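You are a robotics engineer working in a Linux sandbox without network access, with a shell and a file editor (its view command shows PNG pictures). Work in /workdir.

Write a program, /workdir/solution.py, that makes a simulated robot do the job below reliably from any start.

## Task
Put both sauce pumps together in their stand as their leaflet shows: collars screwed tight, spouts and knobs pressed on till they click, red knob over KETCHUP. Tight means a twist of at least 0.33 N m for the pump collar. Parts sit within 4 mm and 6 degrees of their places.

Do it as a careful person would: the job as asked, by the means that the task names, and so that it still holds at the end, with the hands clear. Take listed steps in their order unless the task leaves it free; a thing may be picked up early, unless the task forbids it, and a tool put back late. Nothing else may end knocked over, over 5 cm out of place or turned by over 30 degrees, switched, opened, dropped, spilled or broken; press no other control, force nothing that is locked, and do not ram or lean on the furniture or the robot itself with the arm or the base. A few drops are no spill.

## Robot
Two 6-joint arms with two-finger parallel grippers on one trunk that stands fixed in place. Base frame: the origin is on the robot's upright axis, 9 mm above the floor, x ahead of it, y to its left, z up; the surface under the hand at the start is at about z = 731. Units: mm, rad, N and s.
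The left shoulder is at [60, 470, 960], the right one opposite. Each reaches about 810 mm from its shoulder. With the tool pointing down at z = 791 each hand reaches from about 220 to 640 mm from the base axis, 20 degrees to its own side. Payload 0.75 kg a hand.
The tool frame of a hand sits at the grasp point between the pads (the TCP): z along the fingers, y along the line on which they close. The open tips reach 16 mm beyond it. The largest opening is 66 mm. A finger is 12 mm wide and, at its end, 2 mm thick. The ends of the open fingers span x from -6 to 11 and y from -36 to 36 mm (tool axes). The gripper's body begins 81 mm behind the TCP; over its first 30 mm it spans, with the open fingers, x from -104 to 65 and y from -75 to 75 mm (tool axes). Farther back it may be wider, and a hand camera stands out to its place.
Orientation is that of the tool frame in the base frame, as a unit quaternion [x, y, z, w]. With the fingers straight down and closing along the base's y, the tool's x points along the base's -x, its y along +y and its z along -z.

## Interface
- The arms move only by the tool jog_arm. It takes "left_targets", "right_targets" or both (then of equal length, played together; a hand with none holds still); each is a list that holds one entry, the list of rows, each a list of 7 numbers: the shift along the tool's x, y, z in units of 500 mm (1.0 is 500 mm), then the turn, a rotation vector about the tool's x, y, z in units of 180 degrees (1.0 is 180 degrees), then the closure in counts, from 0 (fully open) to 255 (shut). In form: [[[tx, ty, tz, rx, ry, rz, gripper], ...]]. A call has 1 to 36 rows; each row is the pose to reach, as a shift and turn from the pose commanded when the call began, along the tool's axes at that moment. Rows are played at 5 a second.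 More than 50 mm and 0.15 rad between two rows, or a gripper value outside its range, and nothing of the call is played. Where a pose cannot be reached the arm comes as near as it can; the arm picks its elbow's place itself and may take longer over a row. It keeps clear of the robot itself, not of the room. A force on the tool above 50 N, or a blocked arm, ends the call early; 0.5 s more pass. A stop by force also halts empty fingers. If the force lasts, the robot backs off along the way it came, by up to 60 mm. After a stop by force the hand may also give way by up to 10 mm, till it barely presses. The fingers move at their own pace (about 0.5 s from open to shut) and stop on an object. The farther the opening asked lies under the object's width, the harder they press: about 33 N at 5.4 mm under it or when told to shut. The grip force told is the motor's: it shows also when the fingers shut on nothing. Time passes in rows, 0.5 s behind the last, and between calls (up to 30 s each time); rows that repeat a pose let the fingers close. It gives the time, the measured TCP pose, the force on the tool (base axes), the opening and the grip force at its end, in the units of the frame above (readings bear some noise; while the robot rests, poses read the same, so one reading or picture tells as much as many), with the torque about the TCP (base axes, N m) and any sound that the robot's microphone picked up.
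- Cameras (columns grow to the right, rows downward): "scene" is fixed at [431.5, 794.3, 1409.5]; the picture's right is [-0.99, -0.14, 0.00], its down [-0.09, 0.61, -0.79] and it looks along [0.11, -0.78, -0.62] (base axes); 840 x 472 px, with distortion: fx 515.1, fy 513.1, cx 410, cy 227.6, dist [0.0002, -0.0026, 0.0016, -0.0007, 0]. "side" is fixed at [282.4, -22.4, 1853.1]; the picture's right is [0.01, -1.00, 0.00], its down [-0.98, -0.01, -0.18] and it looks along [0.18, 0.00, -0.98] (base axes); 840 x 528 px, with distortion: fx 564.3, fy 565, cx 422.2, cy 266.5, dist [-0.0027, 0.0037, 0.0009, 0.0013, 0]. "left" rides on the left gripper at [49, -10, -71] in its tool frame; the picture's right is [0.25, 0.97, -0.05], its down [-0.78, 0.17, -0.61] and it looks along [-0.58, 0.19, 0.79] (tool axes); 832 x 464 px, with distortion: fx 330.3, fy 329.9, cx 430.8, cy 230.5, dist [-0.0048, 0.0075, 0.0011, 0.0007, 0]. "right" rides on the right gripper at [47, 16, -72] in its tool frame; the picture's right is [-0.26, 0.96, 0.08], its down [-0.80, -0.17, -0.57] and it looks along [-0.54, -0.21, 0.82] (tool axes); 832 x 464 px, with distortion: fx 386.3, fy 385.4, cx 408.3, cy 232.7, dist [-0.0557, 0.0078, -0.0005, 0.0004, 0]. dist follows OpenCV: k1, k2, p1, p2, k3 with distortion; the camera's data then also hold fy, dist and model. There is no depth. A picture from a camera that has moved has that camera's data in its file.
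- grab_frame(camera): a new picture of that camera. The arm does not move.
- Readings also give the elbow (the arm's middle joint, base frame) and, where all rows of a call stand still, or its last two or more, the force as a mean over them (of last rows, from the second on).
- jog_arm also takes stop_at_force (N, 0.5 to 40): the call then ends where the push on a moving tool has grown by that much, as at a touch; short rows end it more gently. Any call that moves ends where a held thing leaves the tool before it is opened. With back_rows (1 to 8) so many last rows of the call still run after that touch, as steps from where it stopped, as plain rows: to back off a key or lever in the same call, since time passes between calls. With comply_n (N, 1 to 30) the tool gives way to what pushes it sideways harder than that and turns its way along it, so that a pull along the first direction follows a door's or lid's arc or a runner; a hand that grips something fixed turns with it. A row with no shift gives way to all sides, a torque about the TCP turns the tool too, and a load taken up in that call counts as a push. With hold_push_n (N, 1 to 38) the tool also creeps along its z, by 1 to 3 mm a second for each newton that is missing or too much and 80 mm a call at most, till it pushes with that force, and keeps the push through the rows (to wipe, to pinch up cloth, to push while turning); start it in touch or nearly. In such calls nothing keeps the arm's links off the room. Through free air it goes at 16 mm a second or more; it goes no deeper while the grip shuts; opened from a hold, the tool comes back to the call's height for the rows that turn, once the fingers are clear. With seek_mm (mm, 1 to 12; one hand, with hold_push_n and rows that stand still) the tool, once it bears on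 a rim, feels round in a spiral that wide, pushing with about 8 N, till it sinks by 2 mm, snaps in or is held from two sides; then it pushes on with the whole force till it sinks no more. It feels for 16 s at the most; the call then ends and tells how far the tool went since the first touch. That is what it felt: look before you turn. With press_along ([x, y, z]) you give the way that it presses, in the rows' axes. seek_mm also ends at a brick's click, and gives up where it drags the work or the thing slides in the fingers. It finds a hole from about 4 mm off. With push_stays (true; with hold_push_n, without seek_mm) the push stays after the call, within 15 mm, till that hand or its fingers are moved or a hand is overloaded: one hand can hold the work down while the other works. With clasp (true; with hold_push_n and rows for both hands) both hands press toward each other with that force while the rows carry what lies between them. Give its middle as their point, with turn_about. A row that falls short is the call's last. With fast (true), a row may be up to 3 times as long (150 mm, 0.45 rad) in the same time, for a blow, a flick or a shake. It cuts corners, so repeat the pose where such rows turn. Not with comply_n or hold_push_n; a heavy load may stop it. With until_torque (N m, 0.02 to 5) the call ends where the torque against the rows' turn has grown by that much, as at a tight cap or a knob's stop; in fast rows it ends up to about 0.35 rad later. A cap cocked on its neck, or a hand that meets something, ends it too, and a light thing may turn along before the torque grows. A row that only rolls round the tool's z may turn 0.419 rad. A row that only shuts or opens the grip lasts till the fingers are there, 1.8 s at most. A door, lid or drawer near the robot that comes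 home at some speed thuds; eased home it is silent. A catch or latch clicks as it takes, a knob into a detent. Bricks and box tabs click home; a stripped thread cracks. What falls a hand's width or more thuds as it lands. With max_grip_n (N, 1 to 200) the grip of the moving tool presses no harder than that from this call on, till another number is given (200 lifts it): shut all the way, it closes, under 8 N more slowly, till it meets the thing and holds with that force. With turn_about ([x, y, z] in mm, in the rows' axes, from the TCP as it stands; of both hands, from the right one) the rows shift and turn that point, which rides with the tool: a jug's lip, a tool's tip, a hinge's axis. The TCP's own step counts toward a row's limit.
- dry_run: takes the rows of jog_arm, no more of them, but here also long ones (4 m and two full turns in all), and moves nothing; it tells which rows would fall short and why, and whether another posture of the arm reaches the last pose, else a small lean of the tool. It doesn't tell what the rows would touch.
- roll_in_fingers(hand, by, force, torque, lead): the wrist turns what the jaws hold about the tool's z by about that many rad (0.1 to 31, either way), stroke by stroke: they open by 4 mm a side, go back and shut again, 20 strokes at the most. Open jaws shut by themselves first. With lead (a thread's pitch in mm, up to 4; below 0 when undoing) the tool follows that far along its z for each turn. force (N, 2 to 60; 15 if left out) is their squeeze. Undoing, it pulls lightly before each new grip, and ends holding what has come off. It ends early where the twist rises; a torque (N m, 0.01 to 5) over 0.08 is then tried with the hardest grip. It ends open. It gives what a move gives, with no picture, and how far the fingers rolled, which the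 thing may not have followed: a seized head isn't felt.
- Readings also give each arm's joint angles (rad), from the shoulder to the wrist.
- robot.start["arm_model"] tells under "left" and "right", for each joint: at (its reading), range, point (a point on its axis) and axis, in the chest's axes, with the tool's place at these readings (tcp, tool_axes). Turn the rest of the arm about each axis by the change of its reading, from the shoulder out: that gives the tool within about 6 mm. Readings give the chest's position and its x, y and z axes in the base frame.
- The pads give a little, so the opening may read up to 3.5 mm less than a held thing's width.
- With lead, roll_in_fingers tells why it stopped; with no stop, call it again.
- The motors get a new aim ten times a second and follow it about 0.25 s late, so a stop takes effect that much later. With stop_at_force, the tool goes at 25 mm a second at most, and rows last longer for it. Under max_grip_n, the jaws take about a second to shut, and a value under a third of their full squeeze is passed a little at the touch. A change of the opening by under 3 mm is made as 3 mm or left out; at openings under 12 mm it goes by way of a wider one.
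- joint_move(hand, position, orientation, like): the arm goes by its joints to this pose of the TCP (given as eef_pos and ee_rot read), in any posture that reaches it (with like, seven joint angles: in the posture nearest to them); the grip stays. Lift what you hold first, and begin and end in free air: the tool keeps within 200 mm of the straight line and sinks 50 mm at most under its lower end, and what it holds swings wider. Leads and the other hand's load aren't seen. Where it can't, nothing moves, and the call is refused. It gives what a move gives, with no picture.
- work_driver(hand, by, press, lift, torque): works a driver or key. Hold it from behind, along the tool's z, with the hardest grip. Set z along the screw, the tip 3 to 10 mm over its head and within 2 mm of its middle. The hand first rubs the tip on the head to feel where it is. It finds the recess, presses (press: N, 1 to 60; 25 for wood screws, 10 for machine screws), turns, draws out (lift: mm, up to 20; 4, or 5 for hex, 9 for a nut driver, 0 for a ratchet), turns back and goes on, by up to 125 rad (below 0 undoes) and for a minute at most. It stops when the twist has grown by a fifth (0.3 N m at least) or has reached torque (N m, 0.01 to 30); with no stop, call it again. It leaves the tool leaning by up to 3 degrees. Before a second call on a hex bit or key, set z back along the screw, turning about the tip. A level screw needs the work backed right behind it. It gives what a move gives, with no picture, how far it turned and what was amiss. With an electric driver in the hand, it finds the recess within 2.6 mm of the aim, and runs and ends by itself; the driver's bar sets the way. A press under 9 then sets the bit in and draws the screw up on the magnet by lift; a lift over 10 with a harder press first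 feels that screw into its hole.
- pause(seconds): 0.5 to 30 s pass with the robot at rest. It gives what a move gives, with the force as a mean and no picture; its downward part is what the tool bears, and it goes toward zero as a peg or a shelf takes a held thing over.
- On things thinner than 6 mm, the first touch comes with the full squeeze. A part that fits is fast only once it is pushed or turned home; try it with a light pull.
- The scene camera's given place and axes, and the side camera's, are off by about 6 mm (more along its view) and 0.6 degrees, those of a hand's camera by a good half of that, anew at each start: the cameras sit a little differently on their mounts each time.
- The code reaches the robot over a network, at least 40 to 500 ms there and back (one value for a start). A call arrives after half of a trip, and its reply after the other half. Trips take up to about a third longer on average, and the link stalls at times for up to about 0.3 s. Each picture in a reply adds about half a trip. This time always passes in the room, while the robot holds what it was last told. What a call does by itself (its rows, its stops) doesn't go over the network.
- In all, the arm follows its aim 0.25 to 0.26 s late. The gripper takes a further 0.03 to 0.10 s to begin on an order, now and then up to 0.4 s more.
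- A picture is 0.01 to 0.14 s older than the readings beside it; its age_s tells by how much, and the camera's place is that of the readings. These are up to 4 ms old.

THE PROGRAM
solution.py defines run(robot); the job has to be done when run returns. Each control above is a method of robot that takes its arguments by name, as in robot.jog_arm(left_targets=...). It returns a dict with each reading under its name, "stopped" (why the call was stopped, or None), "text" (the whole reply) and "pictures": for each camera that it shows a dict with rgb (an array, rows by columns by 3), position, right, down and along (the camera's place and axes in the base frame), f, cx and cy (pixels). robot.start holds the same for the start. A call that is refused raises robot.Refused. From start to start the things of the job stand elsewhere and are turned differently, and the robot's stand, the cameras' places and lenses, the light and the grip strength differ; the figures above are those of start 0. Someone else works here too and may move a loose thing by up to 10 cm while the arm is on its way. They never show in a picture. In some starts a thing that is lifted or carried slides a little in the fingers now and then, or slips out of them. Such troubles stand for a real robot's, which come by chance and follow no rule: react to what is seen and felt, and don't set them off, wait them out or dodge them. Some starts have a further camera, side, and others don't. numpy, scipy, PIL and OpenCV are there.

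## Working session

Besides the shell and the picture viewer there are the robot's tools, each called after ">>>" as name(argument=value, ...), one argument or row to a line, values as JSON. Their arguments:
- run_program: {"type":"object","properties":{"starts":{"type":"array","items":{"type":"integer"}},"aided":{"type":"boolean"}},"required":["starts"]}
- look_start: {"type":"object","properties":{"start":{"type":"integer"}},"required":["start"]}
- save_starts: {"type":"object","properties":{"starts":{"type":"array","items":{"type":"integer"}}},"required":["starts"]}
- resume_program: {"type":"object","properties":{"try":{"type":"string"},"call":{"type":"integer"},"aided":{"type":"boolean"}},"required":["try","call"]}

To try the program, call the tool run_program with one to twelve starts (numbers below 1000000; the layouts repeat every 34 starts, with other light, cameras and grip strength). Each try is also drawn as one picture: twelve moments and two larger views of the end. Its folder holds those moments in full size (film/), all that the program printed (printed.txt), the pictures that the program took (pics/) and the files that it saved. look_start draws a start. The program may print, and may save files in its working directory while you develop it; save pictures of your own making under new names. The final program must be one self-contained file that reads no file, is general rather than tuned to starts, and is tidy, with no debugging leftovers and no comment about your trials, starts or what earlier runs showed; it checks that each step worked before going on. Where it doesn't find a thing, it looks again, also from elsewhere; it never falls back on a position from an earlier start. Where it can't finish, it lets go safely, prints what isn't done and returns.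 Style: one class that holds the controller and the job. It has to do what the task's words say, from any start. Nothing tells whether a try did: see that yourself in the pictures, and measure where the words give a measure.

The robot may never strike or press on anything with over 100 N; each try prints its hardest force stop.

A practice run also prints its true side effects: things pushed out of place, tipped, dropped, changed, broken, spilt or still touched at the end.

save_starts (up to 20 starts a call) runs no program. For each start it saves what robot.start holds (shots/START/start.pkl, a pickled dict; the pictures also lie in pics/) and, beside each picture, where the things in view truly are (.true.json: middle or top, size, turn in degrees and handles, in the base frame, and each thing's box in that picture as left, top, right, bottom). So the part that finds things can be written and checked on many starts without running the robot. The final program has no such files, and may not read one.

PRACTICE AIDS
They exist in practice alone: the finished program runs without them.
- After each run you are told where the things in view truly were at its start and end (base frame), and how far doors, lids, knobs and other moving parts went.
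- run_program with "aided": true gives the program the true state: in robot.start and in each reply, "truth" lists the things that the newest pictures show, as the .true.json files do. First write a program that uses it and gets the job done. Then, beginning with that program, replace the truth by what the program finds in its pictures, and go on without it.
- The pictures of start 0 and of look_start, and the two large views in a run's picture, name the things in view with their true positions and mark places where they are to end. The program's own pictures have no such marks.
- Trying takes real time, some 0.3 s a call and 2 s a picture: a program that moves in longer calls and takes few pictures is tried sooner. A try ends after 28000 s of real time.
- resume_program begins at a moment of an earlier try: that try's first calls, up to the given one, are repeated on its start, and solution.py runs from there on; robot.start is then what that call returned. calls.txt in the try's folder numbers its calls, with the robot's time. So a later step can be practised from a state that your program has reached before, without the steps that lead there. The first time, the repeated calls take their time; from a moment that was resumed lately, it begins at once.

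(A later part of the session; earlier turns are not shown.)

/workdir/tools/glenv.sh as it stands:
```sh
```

```bash
cd /workdir && . tools/env.sh; ls runs | tail -12; for r in 262 297 264 249; do ls -la --time-style=full-iso runs/037_start$r | head -20; done; ts_ 037_262 30 272 170 | head -150
```

```text
033_start215
034_start215
035_start246
035_start263
037_start249
037_start250
037_start262
037_start264
037_start265
037_start269
037_start271
037_start297
total 52596
drwxr-xr-x   4 agent agent     4096 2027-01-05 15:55:27.263368420 +0000 .
drwxr-xr-x 114 agent agent     4096 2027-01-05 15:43:59.775335554 +0000 ..
-rw-r--r--   1 agent agent   967495 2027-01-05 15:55:13.358067171 +0000 calls.pkl
-rw-r--r--   1 agent agent     5621 1970-01-01 00:00:00.000000000 +0000 calls.txt
-rw-r--r--   1 agent agent   127963 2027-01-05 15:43:17.351333525 +0000 code.py.txt
drwxr-xr-x   2 agent agent     4096 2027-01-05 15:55:27.235368418 +0000 film
-rw-r--r--   1 agent agent  1677270 1970-01-01 00:00:00.000000000 +0000 film.png
-rw-r--r--   1 agent agent  2573715 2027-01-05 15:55:09.679367579 +0000 looks.pkl
drwxr-xr-x   2 agent agent    12288 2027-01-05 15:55:09.111311203 +0000 pics
-rw-r--r--   1 agent agent      223 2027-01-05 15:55:13.419367758 +0000 printed.txt
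-rw-r--r--   1 agent agent       97 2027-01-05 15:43:16.290439719 +0000 solution.py
-rw-r--r--   1 agent agent 10287973 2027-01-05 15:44:49.515337931 +0000 state_0022_pick.pkl
-rw-r--r--   1 agent agent 10287852 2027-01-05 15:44:48.495337883 +0000 state_0022_put_in.pkl
-rw-r--r--   1 agent agent 10033144 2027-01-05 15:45:14.383339120 +0000 state_0030_insert.pkl
-rw-r--r--   1 agent agent   739639 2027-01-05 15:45:57.075341161 +0000 state_0051_pick.pkl
-rw-r--r--   1 agent agent   739594 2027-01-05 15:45:56.871341151 +0000 state_0051_put_in.pkl
-rw-r--r--   1 agent agent   728674 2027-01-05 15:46:12.859341916 +0000 state_0060_insert.pkl
-rw-r--r--   1 agent agent   728687 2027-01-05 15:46:18.395342180 +0000 state_0061_recover.pkl
-rw-r--r--   1 agent agent   713718 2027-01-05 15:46:21.027342306 +0000 state_0064_seek.pkl
total 98420
drwxr-xr-x   4 agent agent    4096 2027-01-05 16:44:33.643509275 +0000 .
drwxr-xr-x 114 agent agent    4096 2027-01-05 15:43:59.775335554 +0000 ..
-rw-r--r--   1 agent agent 3791000 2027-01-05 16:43:43.126648628 +0000 calls.pkl
-rw-r--r--   1 agent agent   22193 1970-01-01 00:00:00.000000000 +0000 calls.txt
-rw-r--r--   1 agent agent  127963 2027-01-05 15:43:40.766192120 +0000 code.py.txt
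drwxr-xr-x   2 agent agent    4096 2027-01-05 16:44:33.555509271 +0000 film
-rw-r--r--   1 agent agent 1491520 1970-01-01 00:00:00.000000000 +0000 film.png
-rw-r--r--   1 agent agent 7794535 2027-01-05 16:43:39.599506692 +0000 looks.pkl
drwxr-xr-x   2 agent agent   28672 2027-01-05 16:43:39.101978781 +0000 pics
-rw-r--r--   1 agent agent     211 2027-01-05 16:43:43.183506863 +0000 printed.txt
-rw-r--r--   1 agent agent      97 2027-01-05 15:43:39.773056261 +0000 solution.py
-rw-r--r--   1 agent agent 9751859 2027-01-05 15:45:21.275339450 +0000 state_0022_pick.pkl
-rw-r--r--   1 agent agent 9751796 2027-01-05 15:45:19.987339388 +0000 state_0022_put_in.pkl
-rw-r--r--   1 agent agent 9327446 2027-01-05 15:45:45.603340613 +0000 state_0030_insert.pkl
-rw-r--r--   1 agent agent  759415 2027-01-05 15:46:45.435343473 +0000 state_0049_pick.pkl
-rw-r--r--   1 agent agent  759367 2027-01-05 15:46:45.247343464 +0000 state_0049_put_in.pkl
-rw-r--r--   1 agent agent  752984 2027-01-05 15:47:00.775344206 +0000 state_0058_insert.pkl
-rw-r--r--   1 agent agent  831529 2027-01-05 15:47:53.911346747 +0000 state_0082_pick.pkl
-rw-r--r--   1 agent agent  831486 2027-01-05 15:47:53.843346743 +0000 state_0082_put_in.pkl
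total 94276
drwxr-xr-x   4 agent agent    4096 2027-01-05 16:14:08.831422038 +0000 .
drwxr-xr-x 114 agent agent    4096 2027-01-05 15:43:59.775335554 +0000 ..
-rw-r--r--   1 agent agent 2324288 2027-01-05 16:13:41.579420735 +0000 calls.pkl
-rw-r--r--   1 agent agent   14258 1970-01-01 00:00:00.000000000 +0000 calls.txt
-rw-r--r--   1 agent agent  127963 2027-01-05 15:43:19.257142910 +0000 code.py.txt
drwxr-xr-x   2 agent agent    4096 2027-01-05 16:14:08.767422035 +0000 film
-rw-r--r--   1 agent agent 1559022 1970-01-01 00:00:00.000000000 +0000 film.png
-rw-r--r--   1 agent agent 6532766 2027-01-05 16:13:41.759420744 +0000 looks.pkl
drwxr-xr-x   2 agent agent   20480 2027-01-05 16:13:41.569026352 +0000 pics
-rw-r--r--   1 agent agent     665 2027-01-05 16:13:43.375420821 +0000 printed.txt
-rw-r--r--   1 agent agent      97 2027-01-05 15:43:18.290660329 +0000 solution.py
-rw-r--r--   1 agent agent 9556277 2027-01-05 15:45:02.199338538 +0000 state_0022_pick.pkl
-rw-r--r--   1 agent agent 9556173 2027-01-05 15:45:00.003338433 +0000 state_0022_put_in.pkl
-rw-r--r--   1 agent agent 9362042 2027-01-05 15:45:27.923339768 +0000 state_0030_insert.pkl
-rw-r--r--   1 agent agent  724000 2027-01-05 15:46:13.875341964 +0000 state_0056_pick.pkl
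-rw-r--r--   1 agent agent  723946 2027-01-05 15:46:13.687341955 +0000 state_0056_put_in.pkl
-rw-r--r--   1 agent agent  724624 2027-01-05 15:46:26.695342577 +0000 state_0065_insert.pkl
-rw-r--r--   1 agent agent  826163 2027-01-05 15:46:59.855344162 +0000 state_0082_pick.pkl
-rw-r--r--   1 agent agent  826141 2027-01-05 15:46:59.779344159 +0000 state_0082_put_in.pkl
total 105672
drwxr-xr-x   4 agent agent    4096 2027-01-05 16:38:11.075490986 +0000 .
drwxr-xr-x 114 agent agent    4096 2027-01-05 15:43:59.775335554 +0000 ..
-rw-r--r--   1 agent agent 3748793 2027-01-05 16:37:40.415489520 +0000 calls.pkl
-rw-r--r--   1 agent agent   21758 1970-01-01 00:00:00.000000000 +0000 calls.txt
-rw-r--r--   1 agent agent  127963 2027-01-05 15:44:03.157082515 +0000 code.py.txt
drwxr-xr-x   2 agent agent    4096 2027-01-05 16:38:10.999490982 +0000 film
-rw-r--r--   1 agent agent 1579025 1970-01-01 00:00:00.000000000 +0000 film.png
-rw-r--r--   1 agent agent 7820525 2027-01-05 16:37:36.235489321 +0000 looks.pkl
drwxr-xr-x   2 agent agent   24576 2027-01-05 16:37:35.538918530 +0000 pics
-rw-r--r--   1 agent agent     215 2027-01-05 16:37:40.707489534 +0000 printed.txt
-rw-r--r--   1 agent agent      97 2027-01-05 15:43:59.789811808 +0000 solution.py
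-rw-r--r--   1 agent agent 8985179 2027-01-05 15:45:49.211340785 +0000 state_0022_pick.pkl
-rw-r--r--   1 agent agent 8985041 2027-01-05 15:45:48.767340764 +0000 state_0022_put_in.pkl
-rw-r--r--   1 agent agent 8226068 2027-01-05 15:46:18.067342165 +0000 state_0030_insert.pkl
-rw-r--r--   1 agent agent  764164 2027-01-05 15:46:52.823343826 +0000 state_0046_pick.pkl
-rw-r--r--   1 agent agent  764103 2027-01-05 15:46:52.627343817 +0000 state_0046_put_in.pkl
-rw-r--r--   1 agent agent  753442 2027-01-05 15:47:09.407344619 +0000 state_0055_insert.pkl
-rw-r--r--   1 agent agent  791380 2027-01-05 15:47:58.479346965 +0000 state_0079_pick.pkl
-rw-r--r--   1 agent agent  791355 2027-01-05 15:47:58.359346959 +0000 state_0079_put_in.pkl
30 look L stand 0.81 pan23:0.88 held [392.4 224. 788.7] tilt 0.1 yaw 5.6
30 insert L pan#0
34 look L R stand 0.79 pan23:0.70 held [468.9 -21.7 784.2] tilt 0.9 yaw 5.4
35 glide L [443.3 -22.1 796.1] t16 a-82 err [-1.5 0.2 -1.5] F [10.1 -11.1 -3.8] w 1.8
36 glide L [443.3 -22.1 796.1] t16 a-82 err [-1.4 0.1 -0.3] F [-7. 6.2 1. ] w 1.8
37 glide L [443.3 -22.1 796.1] t16 a-82 err [-0.6 -0.8 -0.3] F [-9. 10.4 1. ] w 1.8
38 glide L [443.3 -22.1 796.1] t16 a-82 err [-0.7 1.3 -2. ] F [5.9 -6.7 -3.7] w 1.8
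40 look L R stand 0.82 pan23:0.87 held [466.4 -19.6 769.3] tilt 0.9 yaw 5.1
41 glide L [443.3 -22. 795.3] t16 a-80 err [-0.1 0.4 -1.4] F [9.9 -12.2 -3.3] w 1.8
43 look L R stand 0.81 pan23:0.72 held [467.7 -20.8 770. ] tilt 0.3 yaw 5.0
44 glide L [443.4 -21.9 788.2] t16 a-79 err [-0.4 1. 0.3] F [-8. 9.4 4.2] w 1.8
46 look L R stand 0.82 pan23:0.79 held [467.5 -20.3 764.7] tilt 1.3 yaw 5.3
47 glide L [443.3 -21.1 788. ] t17 a-79 err [0.2 -1.2 1.1] F [8.7 -11.3 -1.3] w 1.8
48 open_to L 12.32 -> 12.8
48 rise 1 [7. 6.2 5.5]
49 glide L [441.1 -16.9 830.1] t17 a-78 err [-0.3 -0.3 1. ] F [7.9 -8.1 -2. ] w 12.8
49 check_seat pan#23 L right
51 look L R stand 0.85 pan23:0.87
51 pose_in pan [0.6 1.3 -0.3 0.3 -0.5 0.3] 0.8669724770642202
51 real 2.7
51 put_in grate 0
51 pose_in grate [-0.4 -1.3 -9.2 -80.4 -246.4 -11. ] None
51 plan grate#24 arr(1, 4, 4) 4 -> {cost=4.16 arm=right grip=238 spot=None} 
51 pick R grate#24 238
51 park left
54 look R stand 0.82 gra24:0.97
55 glide R [410.3 -261.4 796.4] t0 a100 err [0.6 -0.2 0.9] F [0.8 0.5 2.6] w 51.0
56 look R stand 0.87 gra24:0.98
57 glide R [410.1 -261.2 780.3] t0 a77 err [-0.1 0.3 1. ] F [0.9 -0.2 1.9] w 51.0
58 open_to R 0.00 -> 40.6
59 glide R [410.1 -261.2 815.3] t0 a77 err [-0.2 -0.7 -1.9] F [-1.1 -0.7 -5.5] w 40.6
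60 look R stand 0.85 gra24:0.98 held [409.5 -265.3 787.7] tilt 0.4 yaw -4.8
60 insert R grate#0
61 !! stopped in row 23 (right hand): the held thing L the tool; the commanded pose is now the measured one
61 xx travel RuntimeError('the R arm was stopped in row 23 (right hand): the held thing L the tool; the commanded pose is now the measured one')
61 xx carry RuntimeError('the R arm was stopped in row 23 (right hand): the held thing L the tool; the commanded pose is now the measured one')
61 xx insert RuntimeError('the R arm was stopped in row 23 (right hand): the held thing L the tool; the commanded pose is now the measured one')
61 recover
62 open_to R 50.98 -> 51.1
62 rise 1 [7. 6.2 5.5]
63 hop R [435.1 2.1 864.5] t22 a14 err [-1.9 -4.2 -1.5] 
64 glide R [419.8 -0.3 903.5] t22 a14 err [0.3 -0.4 0.3] F [6.2 10.7 -1. ] w 51.1
64 seek grate#24
66 look scene side stand 0.69 sta1:0.49 pan23:0.10 plu33:0.31 col35:0.41
66 park right
68 hop L [357.9 439.6 1092.2] t22 a-5 err [-1.8 -0.9 -1. ] 
70 look L stand 0.73 sta1:0.57 pan23:0.30
70 find grate#24 0.79 [458.1 18.1 768.4] tilt 16.1 yaw 3.5
72 look R stand 0.77 gra24:0.59 spo32:0.46
72 find grate#24 0.76 [455.2 18.5 772.8] tilt 12.3 yaw 4.5
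72 pose_in grate [-0.3 -13.5 -0. -12.5 42.7 5.3] 0.7647058823529411
72 edge_in grate#24 grate#0
72 nudge grate#24 [[436.2 -26.4 778.8]
72 park left
75 look R stand 0.56 sta1:0.35 gra24:0.62 jar25:0.16 bar29:0.49 bar30:0.42
76 glide R [418.3 -19.9 809.1] t34 a-21 err [2.3 0.1 0.8] F [0.3 2.3 3.2] w 0.0
77 look R stand 0.54 sta1:0.26 gra24:0.56
78 glide R [423.2 -24.2 794.1] t34 a-20 err [1.9 1.6 2.7] F [1.2 3.3 5.2] w 0.0
79 glide R [423.2 -24.2 794.1] t34 a-20 err [-0.3 -0.3 -1.2] F [5.6 11.1 -3.7] w 0.0
79 push_along R [423.2 -24.2 794.1] t34 a-20 [10.7 0.8 0. ]
80 glide R [434. -23.4 794.1] t34 a-20 err [-4.3 0.8 -2.2] F [-6.6 -10. 2.5] w 0.0
81 glide R [438.3 -24.2 796.3] t34 a-20 err [-8.7 3.2 -2.1] F [-8. -10.8 1.5] w 0.0
82 glide R [414.4 -11.3 833.1] t34 a-20 err [-0.7 -1.7 -1.1] F [-0.4 0.3 -4.2] w 0.0
82 seek grate#24
84 look scene side stand 0.70 sta1:0.51 pan23:0.12 plu33:0.37 col35:0.47
86 look L stand 0.72 pan23:0.36
86 find grate#24 0.66 [463.6 14.6 766.1] tilt 15.4 yaw 4.0
88 look R stand 0.76 gra24:0.20 lid28:0.48
88 find grate#24 0.50 [458.7 18.7 773. ] tilt 4.5 yaw -175.4
88 pose_in grate [3.3 -3.9 -0. -6.9 42.3 6. ] 0.5021645021645021
88 edge_in grate#24 grate#0
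88 nudge grate#24 arr(3, 3) arr(3, 3)
88 park right
91 look L stand 0.77 gra24:0.62
92 glide L [416.4 56.5 812.8] t27 a-2 err [-0.3 -0.2 -0.1] F [-4.5 6. 2.8] w 0.0
93 look L stand 0.68 gra24:0.56
94 glide L [423.8 56.3 798.5] t27 a-1 err [0.1 0.5 0.5] F [-4.3 7.4 1.8] w 0.0
94 push_along L [423.8 56.3 798.5] t27 a-1 [7.9 0.6 0. ]
95 glide L [431.7 56.9 798.5] t27 a-1 err [-7. -3.3 -2.7] F [-9.6 7.8 2.3] w 0.0
96 glide L [438.7 60.2 801.2] t27 a-1 err [-13.5 -8.3 -3.5] F [-5.4 0.3 0.7] w 0.0
97 glide L [403.5 52.4 835.4] t26 a-2 err [1. -0.3 -0.1] F [4.5 -6.9 -4.1] w 0.0
97 seek grate#24
99 look scene side stand 0.70 sta1:0.50 pan23:0.11 plu33:0.24 col35:0.32
101 look L stand 0.76 pan23:0.44
101 find grate#24 0.60 [460.2 18.4 770.6] tilt 4.2 yaw 4.0
103 look R stand 0.70 gra24:0.38 col35:0.32
103 find grate#24 0.58 [461.1 18.9 768.9] tilt 4.3 yaw 3.8
103 pose_in grate [1.6 -5. -0.9 -4.4 42.6 1.9] 0.5806451612903226
103 edge_in grate#24 grate#0
103 nudge grate#24 arr(3, 3) arr(3, 3)
103 park right
106 look L stand 0.60 sta1:0.55 pan23:0.42 gra24:0.66 spo31:0.58 spr37:0.52
107 glide L [426. -4.9 801.4] t51 a-81 err [-0. 0.3 0.2] F [-4.2 5.7 3.2] w 0.0
108 look L stand 0.46 sta1:0.47 pan23:0.49 gra24:0.06 spo31:0.46 spr37:0.52 bal41:0.05
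108 refit grate#24 0.00 [462.3 18.3 769.3] tilt 4.6 yaw 2.6
108 xx approach RuntimeError('the grate has moved')
108 xx nudge RuntimeError('the grate has moved')
108 xx edge_in RuntimeError('the grate has moved')
108 recover
109 open_to L 4.00 -> 4.0
109 rise 1 [7. 6.2 5.5]
110 glide L [431.3 22.1 833.5] t51 a-80 err [-0.5 -0.7 -0.6] F [4.4 -4.3 -4.7] w 4.0
110 seek grate#24
112 look scene side stand 0.70 sta1:0.51 pan23:0.12 plu33:0.16 col35:0.33 spr38:0.45
113 glide L [435.6 47.3 863. ] t51 a-80 err [0.5 -0.2 -0.4] F [5.1 -4.7 -4.4] w 4.0
115 look L stand 0.78 pan23:0.56
115 find grate#24 0.66 [460.8 17.2 767.9] tilt 4.2 yaw 3.8
117 look R stand 0.75 gra24:0.80 lid28:0.09 col35:0.22
117 find grate#24 0.64 [459. 18. 772.1] tilt 4.1 yaw 4.4
117 pose_in grate [2.8 -3.8 -0.3 -6.4 41.5 5.1] 0.6382978723404256
117 seek lid#28
119 look scene side stand 0.73 pan23:0.19 gra24:0.71 plu33:0.23 col35:0.44 spr38:0.50
121 look L stand 0.73
121 find lid#28 0.84 [602.4 338.4 755.9] tilt 0.0 yaw 3.9
123 look L stand 0.80 spo32:0.50
123 find lid#28 0.89 [603.1 338.3 756.1] tilt 0.0 yaw 3.9
123 edge_in grate#24 grate#0
123 nudge grate#24 [[440.5 -28. 779.6]
123 park right
126 hop L [518.6 84.4 943.4] t60 a-48 err [-2.1 0.6 3.1] 
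128 look L stand 0.41 sta1:0.20 pan23:0.54 gra24:0.34 bar29:0.00 spo31:0.37 spr37:0.59 bal41:0.58
128 find stand#1 0.48 [602.1 -75.2 762.6] tilt 3.7 yaw 53.6
129 glide L [417.3 -9.7 804.5] t50 a-81 err [-0.9 0.3 -0.6] F [-3.6 3.3 2.9] w 0.0
130 look L stand 0.39 sta1:0.30 pan23:0.06 gra24:0.36 spo31:0.37 spr37:0.30 bal42:0.50
131 glide L [423.9 -19.4 793.4] t50 a-81 err [0.5 0.2 -0.5] F [-5.6 4.8 1.8] w 0.0
131 push_along L [423.9 -19.4 793.4] t50 a-81 [8.6 0.7 0. ]
132 glide L [432.5 -18.7 793.4] t50 a-81 err [-4. -0.9 -1.4] F [-7.1 5.6 2.8] w 0.0
133 glide L [436.5 -17.8 794.8] t50 a-81 err [-7.6 -3.4 -1.6] F [-8.6 5.1 3.8] w 0.0
134 glide L [413.6 1.7 826. ] t49 a-83 err [-0.4 -0.8 -1.3] F [5.1 -5.9 -4.2] w 0.0
134 seek grate#24
136 look scene side stand 0.70 sta1:0.52 pan23:0.11 plu33:0.32 col35:0.48 spr38:0.38
137 glide L [407.3 12. 840.3] t50 a-82 err [-0.2 -0.1 -0.4] F [5. -6. -4.3] w 0.0
139 hop L [540.8 33.8 934.4] t59 a-34 err [-1. 2.2 1. ] 
141 look L stand 0.76 pan23:0.54 lid27:0.51
141 find grate#24 0.71 [459.9 15.9 770.4] tilt 3.8 yaw -175.8
143 look R stand 0.78 gra24:0.77 spo32:0.59 plu33:0.51 col35:0.55
143 find grate#24 0.63 [458.5 16.6 772.8] tilt 4.5 yaw -175.2
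143 pose_in grate [3.6 -3.5 0.1 -7. 39.9 5.5] 0.6321243523316062
143 edge_in grate#24 grate#0
143 nudge grate#24 [[433.9 57.1 785.4]
143 park right
146 look L stand 0.78 gra24:0.55
147 glide L [416.2 53.8 812.7] t27 a-3 err [-1.3 1.2 -0.5] F [-1.3 1.9 2.4] w 0.0
148 look L stand 0.71 gra24:0.59
149 glide L [423.8 53.8 798.4] t27 a-3 err [0. -0.1 0.5] F [-4.6 6.9 1.7] w 0.0
149 push_along L [423.8 53.8 798.4] t27 a-3 [8.1 0.7 0. ]
150 glide L [432. 54.4 798.4] t27 a-3 err [-8.1 -3.6 -1.4] F [-7.4 7.4 1.6] w 0.0
151 glide L [440. 58. 799.7] t27 a-3 err [-15.6 -9.6 -3.3] F [-10.1 5.4 2.4] w 0.0
152 glide L [402.7 49.1 834. ] t27 a-4 err [0.1 0.3 -1. ] F [3.9 -6.1 -3. ] w 0.0
152 seek grate#24
```

View /workdir/runs/037_start262/film.png

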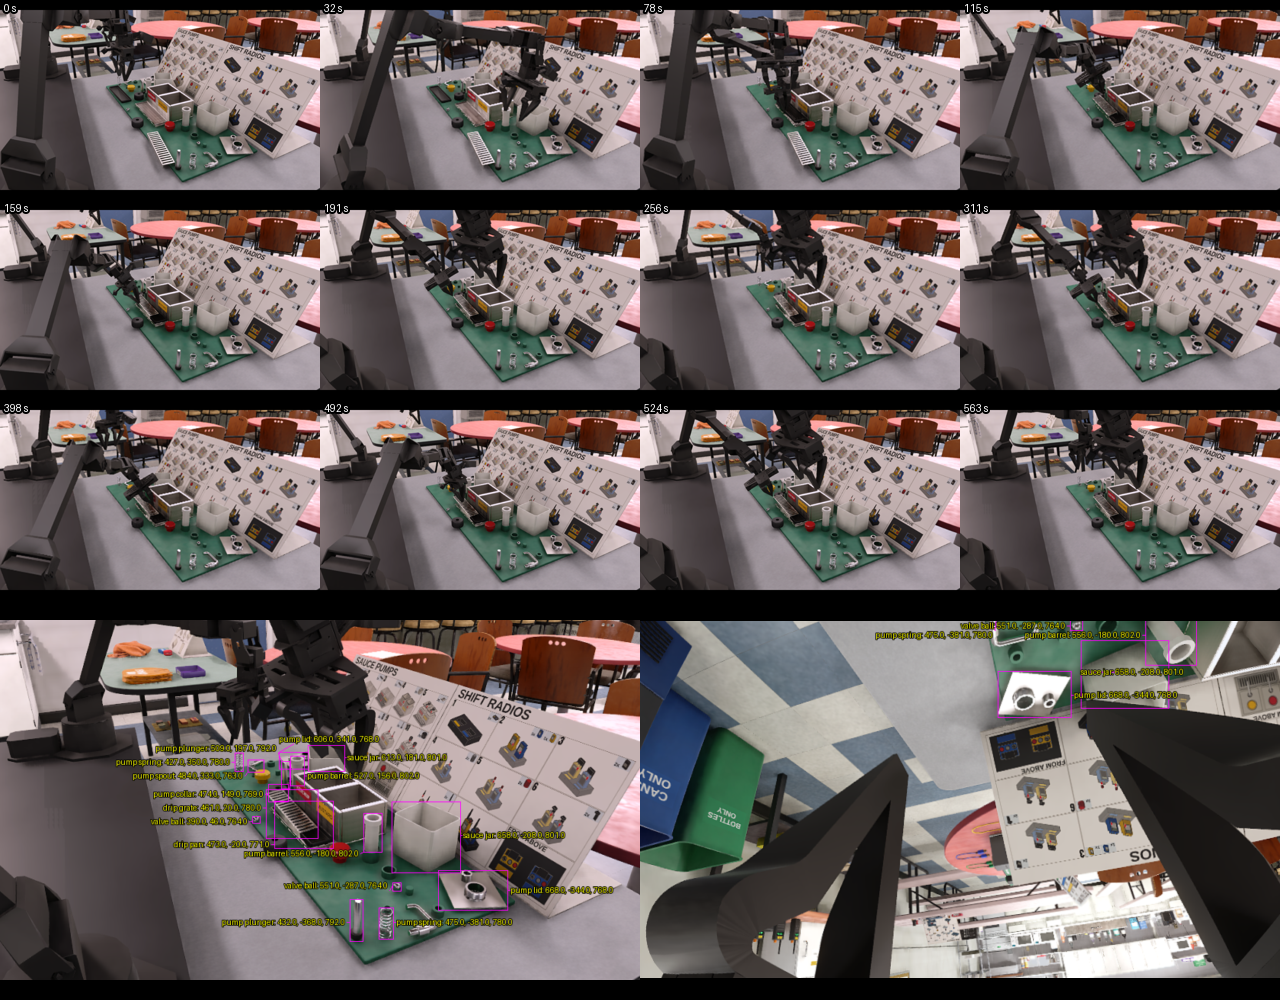

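```bash
cd /workdir && . tools/env.sh; wc -l code/*.py; cat code/h_job.py
```

```text
   318 code/a_geom.py
   117 code/b_sight.py
   108 code/c_arms.py
   216 code/d_parts.py
   394 code/e_know.py
   248 code/f_move.py
   103 code/g_plan.py
   762 code/h_job.py
     5 code/z_end.py
  2271 total
    # ---------------------------------------------------------------------------------------------- finding

    def find_stand(self, pictures):
        """Places the stand by the pictures, then each camera by the stand."""
        tops = []
        for picture in pictures.values():
            view, C = develop(self.net, picture), camera_pose(picture)
            rays = rays_through(view, *np.nonzero((view.labels == L.rim) | (view.labels == L.well))) @ C[:3, :3].T
            points = C[:3, 3] + rays * (830 - C[2, 3]) / rays[:, 2:]
            tops.append(points[self.random.random(len(rays)) < (norm(points - C[:3, 3]) / view.focal / 2) ** 2])
        tops = np.concatenate(tops)
        tops = tops[norm(tops[:, :2]) < 900]
        if len(tops) < 50:
            return False
        self.mat.T = pose(at=np.median(tops, 0) - 80 * Z)
        self.loosen(self.mat, (.03, .03, 5, 20, 20, 10))
        return any([self.take_in({name: pictures[name]}) for name in sorted(pictures, reverse=True)])

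    def look_from(self, arms, point, rise, nearest):
        """Takes a view of a point with the first of some hands that can get one."""
        for arm in arms:
            if self.watch(arm, point, rise=rise, nearest=nearest):
                return self.look(arm.hand)

    def look_round(self, arm):
        """Takes views of a hand's side of the table, and behind the stand once it is known what stands in the way."""
        for x, y, z in ((-170, 70, 30), (10, 190, 30), (-160, 300, 30), (-20, 380, 30), (85, 50, 8))[:4 + self.surveyed]:
            self.look_from([arm], apply(self.mat.T, (x, y * SIDE[arm.hand], z)), 35 + z, 160 + 4 * z)

    def survey(self):
        """Finds the stand and all the parts."""
        if not self.find_stand(self.pictures(*self.cameras)):
            for arm in self.arms:
                self.drive(arm, joint_line([self.angles(arm), self.angles(arm) - [0, .1, 0, 0, .1, 0]]))
            raise RuntimeError("the stand is not to be seen")
        for arm in self.arms:
            self.look_round(arm)
        for kind in sorted(KINDS.values(), key=lambda kind: -kind.shape.radius):
            for _ in kind.bays:
                self.find(self.add_part(kind, np.zeros(6)), self.views)
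        self.ketchup = max((1, -1), key=lambda side: self.redness(self.stand, L.ketchup, side))
        self.surveyed = True
        return True

    def seek(self, part):
        """Looks for a part round its last place, all over the table and closely at each hint; tells whether it plainly shows."""
        def by_distance(T):
            return sorted(self.arms, key=lambda arm: norm(self.in_world(self.mat, T)[:3, 3] - arm.shoulder))

        def fit_near(T, distance=160 + 1.3 * part.kind.shape.radius):
            (near, far), point = by_distance(T), apply(self.in_world(self.mat, T), part.kind.shape.middle)
            self.look_from([near, far], point, 65, distance)
            if self.find(part, self.views[-1:]):
                point = apply(self.pose_of(part), part.kind.shape.middle)
                self.look_from([far, near], point, 40, 160 + part.kind.shape.radius)
                self.find(part, self.views[-2:])
            return part.fit

        was, part.known, part.doubted, self.views = part.T, False, False, []
        self.look(*(name for name in self.cameras if name not in HANDS))
        if fit_near(was, 300) > PLAIN:
            return True
        for arm in [None] + by_distance(was):
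            if arm:
                self.look_round(arm)
            if self.find(part, self.views) > PLAIN:
                return fit_near(part.T) > PLAIN or self.find(part, self.views) > PLAIN
            part.known = False
            hints = [poses[0] for poses in self.guesses(part.kind, self.views) if len(poses)]
            if any(fit_near(T) for T in hints[:2]):
                return part.fit > PLAIN
        return self.find(part, self.views) > PLAIN

    # --------------------------------------------------------------------------------------------- handling

    def surround(self, arm, part, holds, number):
        """Brings the fingers round a part for one of its grips; gives the tool's pose."""
        jaws = holds.jaws[[number]]
        planned = self.holds(arm, part, self.pose_of(part)[None], self.grips_of(holds)[[number]], jaws, 35)[1][0, 0]
        part.missed += [planned] * (part.bay is None)
        return self.approach(arm, part, planned, jaws)

    def approach(self, arm, part, planned, jaws):
        """Takes the tool to a planned pose at a part, as corrected by what the hand's camera sees; gives that pose."""
        kind, grip = part.kind, inverse(self.pose_of(part)) @ planned
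        (arm.opening, arm.grasp), arm.jaws = jaws[0] * self.scale, jaws
        self.make_room(arm, self.reach(arm, planned[None], np.zeros(6))[0])
        self.travel(arm, self.reach(arm, backed(planned, 45), np.zeros(6))[0])
        for back in (16, 0):
            if part.bay is None:
                self.lay(part, 1 + back / 8)
            else:
                self.stir(part)
            part.known = self.inspect(part, arm.hand) or part.bay is not None
            tool = nearest_like(kind, self.pose_of(part), planned @ inverse(grip), self.scale) @ grip
            if not part.known or span(tool, planned, 50) > 9:
                raise RuntimeError(f"the {kind.name} has moved")
            free = np.isfinite(self.crowding(tool[None], jaws, self.obstacles(part), lenient=True)[0])
            if not (free and self.close_in(arm, backed(tool, back), 1.3 + back / 12)):
                raise RuntimeError(f"the way to the {kind.name} is blocked")
        return tool

    def pick(self, arm, part, number):
        """Takes a part with one of its grips and lifts it."""
        tool = self.surround(arm, part, part.kind.holds, number)
        slip = gap(np.eye(4), inverse(self.pose_of(arm.tool)) @ tool) * [0, 1, 0, 1, 0, 1]
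        self.open_to(arm, 0)
        arm.held, arm.tries, part.parent = part, 0, arm.tool
        part.T = nudged(np.eye(4), slip) @ inverse(self.grips_of(part.kind.holds)[number])
        self.loosen(part, (1.3, 4, 1.3, 1.3, .6, 1.3))
        self.check_grip(arm)
        self.glide(arm, shifted(tool, 35 * Z))
        self.get_clear(arm, -3)
        self.check_held(arm, arm.hand)

    def grips_well(self, arm):
        return max(arm.grasp - 5, .6) < arm.width < arm.grasp + 3

    def check_grip(self, arm):
        if not self.grips_well(arm):
            raise RuntimeError(f"the {arm.held.kind.name} is not in the grip")

    def check_held(self, arm, *cameras):
        self.check_grip(arm)
        was = inverse(arm.held.T)
        if not self.inspect(arm.held, *cameras) or norm((inverse(arm.held.T) - was)[:3, 3]) > 15:
            raise RuntimeError(f"the {arm.held.kind.name} has slid in the grip")

    def withdraw(self, arm):
        """Opens the hand and draws it back, more flatly than it came if that leaves more room."""
        arm.held, arm.squeeze = None, FULL_SQUEEZE
        self.open_to(arm, max(arm.jaws[0, 0] * self.scale, arm.width + 4))
        ways = {rise: backed(self.pose_of(arm.tool), np.arange(10, 43, 4)[:, None], rise) for rise in (1, .6, .25)}
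        merits = {rise: self.room(way, self.load(arm), self.obstacles(), 5).min() + 2 * rise
                  - 9 * (self.reach(arm, way[-1])[1] < -.05) for rise, way in ways.items()}
        self.robot.say("rise", max(merits, key=merits.get), np.array(list(merits.values())))
        self.glide(arm, ways[max(merits, key=merits.get)][-1])

    def get_clear(self, arm, wanted):
        """Draws a hand back, or straight up if it holds a part, until it has the room that is wanted."""
        here = self.pose_of(arm.tool)
        ways = np.array([shifted(here, by * Z) if arm.held else backed(here, by / 2) for by in range(0, 101, 20)])
        room = self.room(ways, self.load(arm), self.obstacles(), 40).min(0).clip(None, wanted)
        best = (room - 99 * (self.reach(arm, ways)[1] < -.05)).argmax()
        if best:
            self.glide(arm, ways[best])

    def carry(self, arm, places, height):
        """Takes the held part to so many mm over the best of some places; gives its pose there and the arm's postures."""
        part = arm.held
        costs, tools = self.holds(arm, part, places, inverse(part.T)[None], arm.jaws, height, lenient=True)
        if not np.isfinite(costs.min()):
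            raise RuntimeError(f"the {part.kind.name} sits badly in the hand")
        may_roll = (places[:, 2, 2] < .9) & (part.kind.turns == ROUND)
        tool = tools[(costs[:, 0] + 10 * may_roll).argmin(), 0]
        postures = self.reach(arm, shifted(tool, np.outer([height, height / 2, 0], Z)), np.zeros(6))[0]
        self.make_room(arm, postures)
        self.travel(arm, postures[0])
        self.blur(part, SLIDING)
        self.check_grip(arm)
        return tool @ part.T, postures

    def set_down(self, arm, spots):
        """Lays the held part down on the best of some spots; the hand rises out of the way of a part that is to topple."""
        part, kind = arm.held, arm.held.kind
        spot = self.carry(arm, spots, 26)[0]
        if kind.name == "spout" and spot[2, 2] > .9:
            holder = self.landmarks[4 if self.in_frame(self.mat, spot)[1, 3] > 0 else 9]
            self.lower_in(arm, Record(kind=kind, bay=0, host=holder, T=self.in_frame(self.mat, spot)))
        else:
            self.inspect(part, arm.hand)
            self.close_in(arm, nearest_like(kind, spot, self.pose_of(part), self.scale) @ inverse(part.T), 2, 6)
        self.hang(part, self.mat, (3, 3, 3, 2, 2, 2))
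        self.withdraw(arm)
        if (kind.rests[:, 2, :3] @ spot[2, :3]).max() < .95:
            part.known = False
            return self.glide(arm, shifted(self.pose_of(arm.tool), 1.2 * kind.shape.radius * Z), 7)
        part.known = self.inspect(part, arm.hand) and arm.tries < 3
        self.lay(part, 1)

    def recover(self):
        """After trouble, lets go of what the hands do not hold well and draws them out of tight places."""
        self.troubled = True
        for arm in self.arms:
            part, here = arm.held, self.pose_of(arm.tool)
            if part and not self.grips_well(arm):
                if arm.width > 1.2 and here[2, 3] > self.mat.T[2, 3] + 25 and self.inspect(part, arm.hand):
                    arm.grasp = arm.width
                else:
                    self.hang(part, self.mat, np.zeros(6))
                    part.T, part.known, arm.held = shifted(part.T, -part.T[2, 3] * Z), False, None
            if arm.opening == 0 and not arm.held:
                self.withdraw(arm)
            else:
                self.get_clear(arm, 8)

    # ------------------------------------------------------------------------------------------- assembling

    def berth(self, kind, bay):
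        """Where a kind of part belongs in a bay: the part that takes it, and its pose there."""
        return Record(kind=kind, bay=bay, host=self.seated.get((kind.host, bay), self.stand), T=pose(at=kind.seat * [1, bay, 1]))

    def over(self, berth, height=0):
        """The pose of a part on its way in, so many mm over its berth.

        High up, a collar goes by the top of the plunger. The grate leans, to leave room for a finger at the stand's wall.
        """
        kind, aside = berth.kind, np.zeros(3)
        T = self.in_world(berth.host, shifted(berth.T, kind.mouth * Z))
        T = pose(aligning(T[:3, 2], self.mat.T[:3, 2]) @ T[:3, :3], T[:3, 3])
        if kind.name == "collar":
            top = self.in_world(self.seated["plunger", berth.bay], pose(at=73 * Z))
            aside = (inverse(T) @ top)[:3, 3] * [1, 1, 0] * np.interp(height, [24, 34], [0, 1])
        T = T @ pose(at=aside + (height - kind.mouth) * self.scale * Z)
        return T @ swung(np.eye(4), about(Y, -20 * DEG), -21.5 * self.scale * X) if kind.name == "grate" else T

    def stir(self, frame):
        """Allows for the play of a seated part and of those that it sits in."""
        while frame is not self.mat:
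            rocking = .1 * (frame.parent is not self.mat)
            self.blur(frame, (rocking, rocking, .5, .5, .5, rocking))
            frame = frame.parent

    def onlookers(self, arm, point, postures, rise=30):
        """The cameras for an arm's work at a point: its own, and the other hand's if that can be brought to bear."""
        watched = norm(point - arm.other.shoulder) < 900 and self.watch(arm.other, point, postures, rise)
        return [arm.hand, arm.other.hand] if watched else [arm.hand]

    def lower_in(self, arm, berth):
        """Lines the held part up over a berth and lowers it in, a push fit only into the mouth; gives the cameras used.

        A single camera judges distance poorly, so further attempts then aim nearer to it and farther from it.
        """
        part, kind, tight = arm.held, berth.kind, berth.bay and berth.kind.force

        def goal(height):
            return nearest_like(kind, shifted(self.over(berth, height), aside), planned @ part.T, self.scale)

        def tool_at(height):
            return goal(height) @ inverse(part.T)

        def miss(height):
            return gap(self.pose_of(part), goal(height))[3:]

        def has_entered(height):
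            self.blur(part, SLIDING)
            self.check_held(arm, *cameras)
            return apply(self.pose_of(part) - goal(height), kind.shape.V[kind.shape.V[:, 2] < 2])[:, 2].max() < 3.3

        def coax(height):
            self.wiggle(arm, shifted(self.pose_of(arm.tool), miss(height).clip(-5, 5)))
            if tight and miss(height)[2] < -1.5:
                self.press(arm, shifted(self.pose_of(arm.tool), miss(height)), kind.force)

        def enter(mouth, attempt):
            sight = unit((self.pose_of(part) - self.pose_of(self.cameras[arm.hand]))[:3, 3] * [1, 1, 0])
            aside[:] = sight * (0, -4, 4)[attempt] * (len(cameras) == 1)
            for _ in range(3):
                self.close_in(arm, tool_at(mouth + 4), 1)
                held_up = miss(mouth + 4)[2] < -8
                self.check_held(arm, *cameras)
                if held_up and miss(mouth + 4)[2] < -8:
                    raise RuntimeError(f"something lies in the way of the {kind.name}")
                if norm(miss(mouth + 4)[:2]) < 1.2:
                    break
            height = max(mouth - 7, kind.drop)
            self.glide(arm, tool_at(height), 3)
            if miss(height)[2] > -3.5 and (kind.name == "ball" or mouth < 11 and attempt or has_entered(height)):
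                return True
            coax(height)
            return has_entered(height)

        def sink(height):
            for wiggles in range(3):
                if wiggles:
                    self.wiggle(arm, tool_at(height + max(-miss(height)[2] - 5, 0)))
< truncated lines 287-504 >
...nd)
            pivot[:] = self.pose_of(collar)[:3, 3]
            sweep(start + heading(move), first)

        arm.opening, arm.jaws = 58 * self.scale, np.array([[58, 48.6]])
        middle = np.clip(np.arctan2(*(pivot - arm.shoulder)[1::-1]), last + 15 * DEG, first - 10 * DEG)
        self.make_room(arm, self.reach(arm, tool_at(np.linspace(first, last, 5)), BENT)[0])
        self.travel(arm, self.reach(arm, backed(tool_at(middle), 30), BENT)[0])
        self.look(arm.hand)
        pivot, azimuth, turned, heights, stalled, tight = self.pose_of(collar)[:3, 3], middle, 0, {}, False, False
        self.close_in(arm, tool_at(middle), 1.3)
        while turned < 10 * np.pi and not tight:
            heights[turned] = height()
            if height() < 2.2:
                first, last = min(first, middle + 36 * DEG), max(last, middle - 30 * DEG)
            sweep(azimuth, first)
            if lid.fit is not None and lid.fit < PLAIN:
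                self.keep_track(lid, arm.hand)
            if self.pose_in(berth, lid) is None:
                put_lid_back()
            twist = sweep(first, last, 24 if stalled else 20 if height() > 4 else 12)
            azimuth, turned = last, turned + first - last
            strain = twist + norm(gap(tool_at(last), self.pose_of(arm.tool))[3:5]) / 30
            self.stir(lid)
            self.loosen(collar, (1, 1, 0, .5, .5, 1.2))
            self.look(arm.hand)
            pivot[2] = self.pose_of(collar)[2, 3]
            stalled = any(turned - then > 2.5 and was - height() < .45 for then, was in heights.items())
            self.robot.say("collar", round(turned / 2 / np.pi, 2), collar.T[:3, 3] - collar.kind.seat, self.pose_of(collar)[:3, 3] - pivot, collar.fit, lid.fit, "stand", self.stand.T[:2, 3], round(heading(self.stand.T) / DEG, 1))
            if height() < 3 and (stalled or strain > .17 + .06 * height()):
                sweep(last, middle + 10 * DEG)
                azimuth, tight = wrench(middle + 10 * DEG)
        self.withdraw(arm)
        self.loosen(self.stand, (0, 0, 2, 3, 3, 0), .5)
        self.loosen(collar, (1.5, 1.5, 0, .7, .7, 2))
        self.check_seat(collar, arm.hand)
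        collar.home = tight and height() < 3 and self.pose_in(berth, lid) is not None

    def choose(self, berth):
        """The loose part for a berth: one that already lies on it, else the one on its side, or the knob in its colour.

        A ball or spring that was lost right over the barrel and shows nowhere has fallen in.
        """
        def distance(part):
            return norm((self.pose_of(part) - self.over(berth))[:2, 3])

        def merit(part):
            if berth.kind.name == "knob":
                return (part.red if part.known else .3) * berth.bay * self.ketchup
            return part.known, distance(part) < 50, part.T[1, 3] * berth.bay

        parts = self.loose(berth.kind.name)
        for part in parts:
            if not part.known:
                may_be_in = berth.kind.name in HIDDEN and distance(part) < 12
                if not self.seek(part) and may_be_in:
                    part.T, part.known = self.in_frame(self.mat, self.over(berth)), True
        part = max(parts, key=merit)
        if not part.known or any(other.picks and not other.known for other in parts):
            raise RuntimeError(f"the {berth.kind.name} is not to be seen")
        return part

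    def neighbour(self, part, poses, within):
        """The other loose part that comes nearest to a part at some poses, if within so many mm."""
        others = [other for other in self.parts[1:] if other.parent is self.mat and other.known and other is not part
                  and other.misses < 2 and other.picks < 5]
        gaps = [self.clearance(part, poses, [(other.shape, self.pose_of(other), self.scale)], within) for other in others]
        return others[np.argmin(gaps)] if min(gaps, default=within) < within else None

    def in_the_way(self, part, berth):
        return self.neighbour(part, np.array([self.over(berth, height) for height in (0, berth.kind.mouth)]), 8)

    def hindrance(self, part, goals, cost):
        """A loose part, if any, without which it costs far less to take a part to one of some poses."""
        other = self.neighbour(part, np.r_[self.pose_of(part)[None], goals[:1]], 70)
        if not other:
            return None
        other.known = False
        found = other if self.plan(part, goals, 6).cost < min(cost - 15, 60) else self.hindrance(part, goals, cost)
        other.known = True
        return found

    def nudge(self, part, points, ways):
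        """Pushes a part with the shut fingers by the first of some ways, each through a point, that a hand can go."""
        azimuth, tilt, roll, rise = np.mgrid[-120:121:20, 10:51:8, -90:91:20, 0:4:3.5].reshape(4, -1)
        leans = pose(tool_axes(azimuth * DEG, tilt * DEG) @ about(Z, roll * DEG), np.outer(rise, Z)) @ pose(at=-TIPS)
        shut = np.zeros((len(leans), 2))
        for point, way in zip(points, ways * [1, 1, 0]):
            short = np.full(len(leans), 150.)
            for _ in range(15):
                tools = shifted(leans, point - np.outer(short, unit(way)))
                room = self.room(tools, hand_balls(0), [(part.shape, self.pose_of(part), self.scale)], 30).min(0)
                short -= room - 2
            way = way + 2 * unit(way)
            costs = ([self.strain(arm, tools, 35) for arm in self.arms] + np.where(short > 0, short / 2 + rise, np.inf)
                     + self.crowding(tools, shut, self.obstacles(), lenient=True)
                     + self.crowding(shifted(tools, way), shut, self.obstacles(part)))
            if np.isfinite(costs.min()):
                hand, number = np.unravel_index(costs.argmin(), costs.shape)
                self.push_along(self.arms[hand], self.approach(self.arms[hand], part, tools[number], shut[:1]), way)
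                part.known = False
                return True
        return False

    def push_along(self, arm, tool, way):
        """Moves the tool on against a light load, but not against a jam, and then draws it back."""
        lag = np.zeros(3)
        for share in np.linspace(0, 1, int(norm(way) / 15) + 2)[1:].repeat(2):
            if norm(lag) < 10:
                lag = self.glide(arm, shifted(tool, share * way + lag), 3)[3:]
        self.glide(arm, backed(shifted(self.pose_of(arm.tool), -3 * unit(way)), 42))

    def edge_in(self, part, berth):
        """Nudges a grate that lies on the rim of its pan toward its place, first by its sides and then by its ends."""
        home = self.in_world(berth.host, berth.T)
        W = nearest_like(part.kind, self.pose_of(part), home)
        faces, aside = np.array([X, X, -X, -X, Y, -Y]), np.outer([45, -45, 45, -45, 0, 0], Y)
        points, outward = (faces * (21.5, 94.5, 0) + aside + 11 * Z) * self.scale, faces @ W[:3, :3].T
        out = (apply(W - home, (points + aside) * [1, 1, 0]) * outward * [1, 1, 0]).sum(1)
        urge = np.r_[out[:4] + 99 * (out[:4] > 2.5), out[4:] * (out[:4].max() < 6)]
        worst = [k for k in np.argsort(-urge) if urge[k] > 1.5]
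        return self.nudge(part, apply(W, points[worst]), -outward[worst] * out[worst, None])

    def shove(self, part):
        """Nudges a part that no grip can take toward more room, and rather toward the robot and away from the stand."""
        W, length = self.pose_of(part), 20 + part.kind.shape.radius / 3
        ways = about(Z, np.arange(12) * 30 * DEG) @ self.mat.T[:3, 0]
        things = [thing for thing in self.obstacles(part) if thing[0] != "ground"]
        room = [sum(self.clearance(part, shifted(W, share * length * way + 4 * Z)[None], things, 40)
                    for share in (.3, .6, 1, 2)) for way in ways]
        wish = 10 * (unit((W - self.mat.T)[:3, 3]) - X)
        best = np.argsort(self.random.normal(0, 2, len(ways)) - ways @ wish - room)[:7]
        return self.nudge(part, [apply(W, part.kind.shape.middle)] * len(best), ways[best] * length)

    def take(self, part, goals):
        """Picks a part up with the grip that suits its way to one of some poses, or else what hinders that."""
        part.picks, part.misses = part.picks + 1, part.misses + 1
        plan, tipped = self.plan(part, goals, 2 + 2 * part.picks), None
        other = plan.cost > 30 and self.hindrance(part, goals, plan.cost)
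        if other:
            return self.take(other, self.spots(other))
        if not np.isfinite(plan.cost) and part.T[2, 2] < .6:
            tipped = self.spots(part, tipped=True)
            plan = self.plan(part, tipped, 99)
        if not np.isfinite(plan.cost):
            if part.misses > 1 and self.shove(part):
                return None
            part.known = False
            raise RuntimeError(f"the {part.kind.name} cannot be reached")
        plan.arm.spots = tipped if plan.spot is None else plan.spot[None]
        widths = part.kind.holds.jaws[:, 1]
        part.shunned += (part.misses > 1) * 3 * ((widths == widths[plan.grip]) + self.random.random(len(widths)))
        self.pick(plan.arm, part, plan.grip)
        part.misses, part.missed, part.shunned = 0, [], 0

    def fetch(self, berth):
        """Picks up the part for a berth, unless it turns out to lie there; first, what lies in the way."""
        part, kind = self.choose(berth), berth.kind
        T, part.clicks, self.wanted = self.pose_in(berth, part), self.clicks, part
        if T is not None:
            part.home = kind.proud < 3
            return self.seat(part, berth, T)
        for other in self.parts[1:]:
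            if self.troubled and other.doubted and other.bay is None and other is not part:
                self.seek(other)
        self.troubled = False
        if kind.name == "grate" and part.T[2, 2] > .9 and (np.abs(part.T[:2, 3] - TRAY_X * X[:2]) < (18, 60)).all():
            if self.edge_in(part, berth):
                return None
        other = self.in_the_way(part, berth) or part.misses > 2 and self.neighbour(part, self.pose_of(part)[None], 35)
        return self.take(other, self.spots(other)) if other else self.take(part, self.over(berth, kind.drop)[None])

    def loose(self, name):
        return [part for part in self.parts if part.shape == name and part.bay is None]

    def free_ball(self):
        """One step toward getting a ball out from behind the stand, where no hand reaches; tells whether none is there.

        It is nudged along with the foot of a barrel, which can be done only until the lids are on.
        """
        arm = max(self.arms, key=lambda arm: bool(arm.held))
        for part in self.loose("ball") + self.loose("barrel"):
            if not part.known:
                self.persist(3, self.seek, part)
        ball = next((ball for ball in self.loose("ball") if ball.known and ball.T[0, 3] > 55 and abs(ball.T[1, 3]) < 128), None)
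        if arm.held and (not ball or arm.held.shape != "barrel" or arm.spots is not None or arm.tries > 2):
            arm.tries += 1
            return self.set_down(arm, self.spots(arm.held) if arm.spots is None or arm.tries > 2 else arm.spots)
        if not ball:
            return True
        way = unit((np.array([85, np.copysign(170, ball.T[1, 3]), 0]) - ball.T[:3, 3]) * [1, 1, 0])
        start, end = (self.in_world(self.mat, pose(at=np.maximum(ball.T[:3, 3] + by * way, (78, -999, 5.5)))) for by in (-32, 5))
        if not arm.held:
            return self.take(min(self.loose("barrel"), key=lambda part: (part.misses, norm(part.T[:3, 3] - ball.T[:3, 3]))), start[None])
        arm.tries += 1
        place, postures = self.carry(arm, start[None], 45)
        cameras = self.onlookers(arm, self.pose_of(ball)[:3, 3] + 8 * Z, postures, 40)
        self.check_held(arm, *cameras)
        tool = nearest_like(arm.held.kind, place, self.pose_of(arm.held)) @ inverse(arm.held.T)
        self.close_in(arm, tool, 1.5, 7)
        self.glide(arm, shifted(tool, (end - start)[:3, 3]), 2.5)
        self.glide(arm, shifted(tool, 45 * Z))
        arm.tries = 0
        self.look(*self.cameras)
        self.find(ball, self.views[-len(self.cameras):])
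        return False

    def advance(self, berth):
        """One step toward having a part home in a berth, from the state that things are in; tells whether it is home."""
        kind, key = berth.kind, (berth.kind.name, berth.bay)
        part, place = self.seated.get(key), self.over(berth, kind.mouth)[:3, 3]
        arm = min(self.arms, key=lambda arm: (not arm.held, norm(place - arm.shoulder)))
        if arm.held:
            arm.tries += 1
            if arm.tries > 2 or arm.held is not self.wanted or self.in_the_way(arm.held, berth):
                self.set_down(arm, self.spots(arm.held))
            elif arm.spots is None:
                self.insert(arm, berth)
            else:
                self.set_down(arm, arm.spots)
        elif not part:
            self.fetch(berth)
        elif kind.name == "collar":
            self.screw(part)
        elif kind.pushes and self.clicks == part.clicks:
            self.push_home(part)
        elif self.watch(arm, place, rise=50):
            self.check_seat(part, arm.hand)
        return key in self.seated and self.seated[key].home

    def leave(self):
        """Lays down what the hands still hold and takes them clear."""
        for arm in self.arms:
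            if arm.held:
                self.set_down(arm, self.spots(arm.held))
            self.park(arm)
        return True

    def persist(self, times, step, *arguments):
        """Repeats a step until it tells that it is done, clearing up after each trouble, unless the same one keeps coming."""
        troubles, met = (RuntimeError, ValueError, IndexError, self.robot.Refused), []
        for _ in range(times):
            try:
                if step(*arguments):
                    return True
            except troubles as trouble:
                print("Trouble:", str(trouble)[:80])
                with contextlib.suppress(*troubles):
                    self.recover()
                met.append(str(trouble))
                if met.count(met[-1]) > 9:
                    break
        return False

    def steps(self):
        """The kinds of part and their bays, in the leaflet's order."""
        return [(kind, bay) for kind in KINDS.values() for bay in sorted(kind.bays, key=lambda bay: bay * self.mat.T[1, 3])]

    def put_in(self, kind, bay):
        if kind.name == "lid" and len(self.loose("lid")) == 2:
            self.persist(24, self.free_ball)
        return self.persist(30, self.advance, self.berth(kind, bay))

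    def run(self):
        ready = self.persist(4, self.survey)
        left = list(itertools.dropwhile(lambda step: ready and self.put_in(*step), self.steps()))
        if ready and not self.persist(4, self.leave):
            print("The hands could not be taken clear.")
        print("Not done: " + ", ".join(kind.name for kind, _ in left) if left else "Both pumps are put together.")
```

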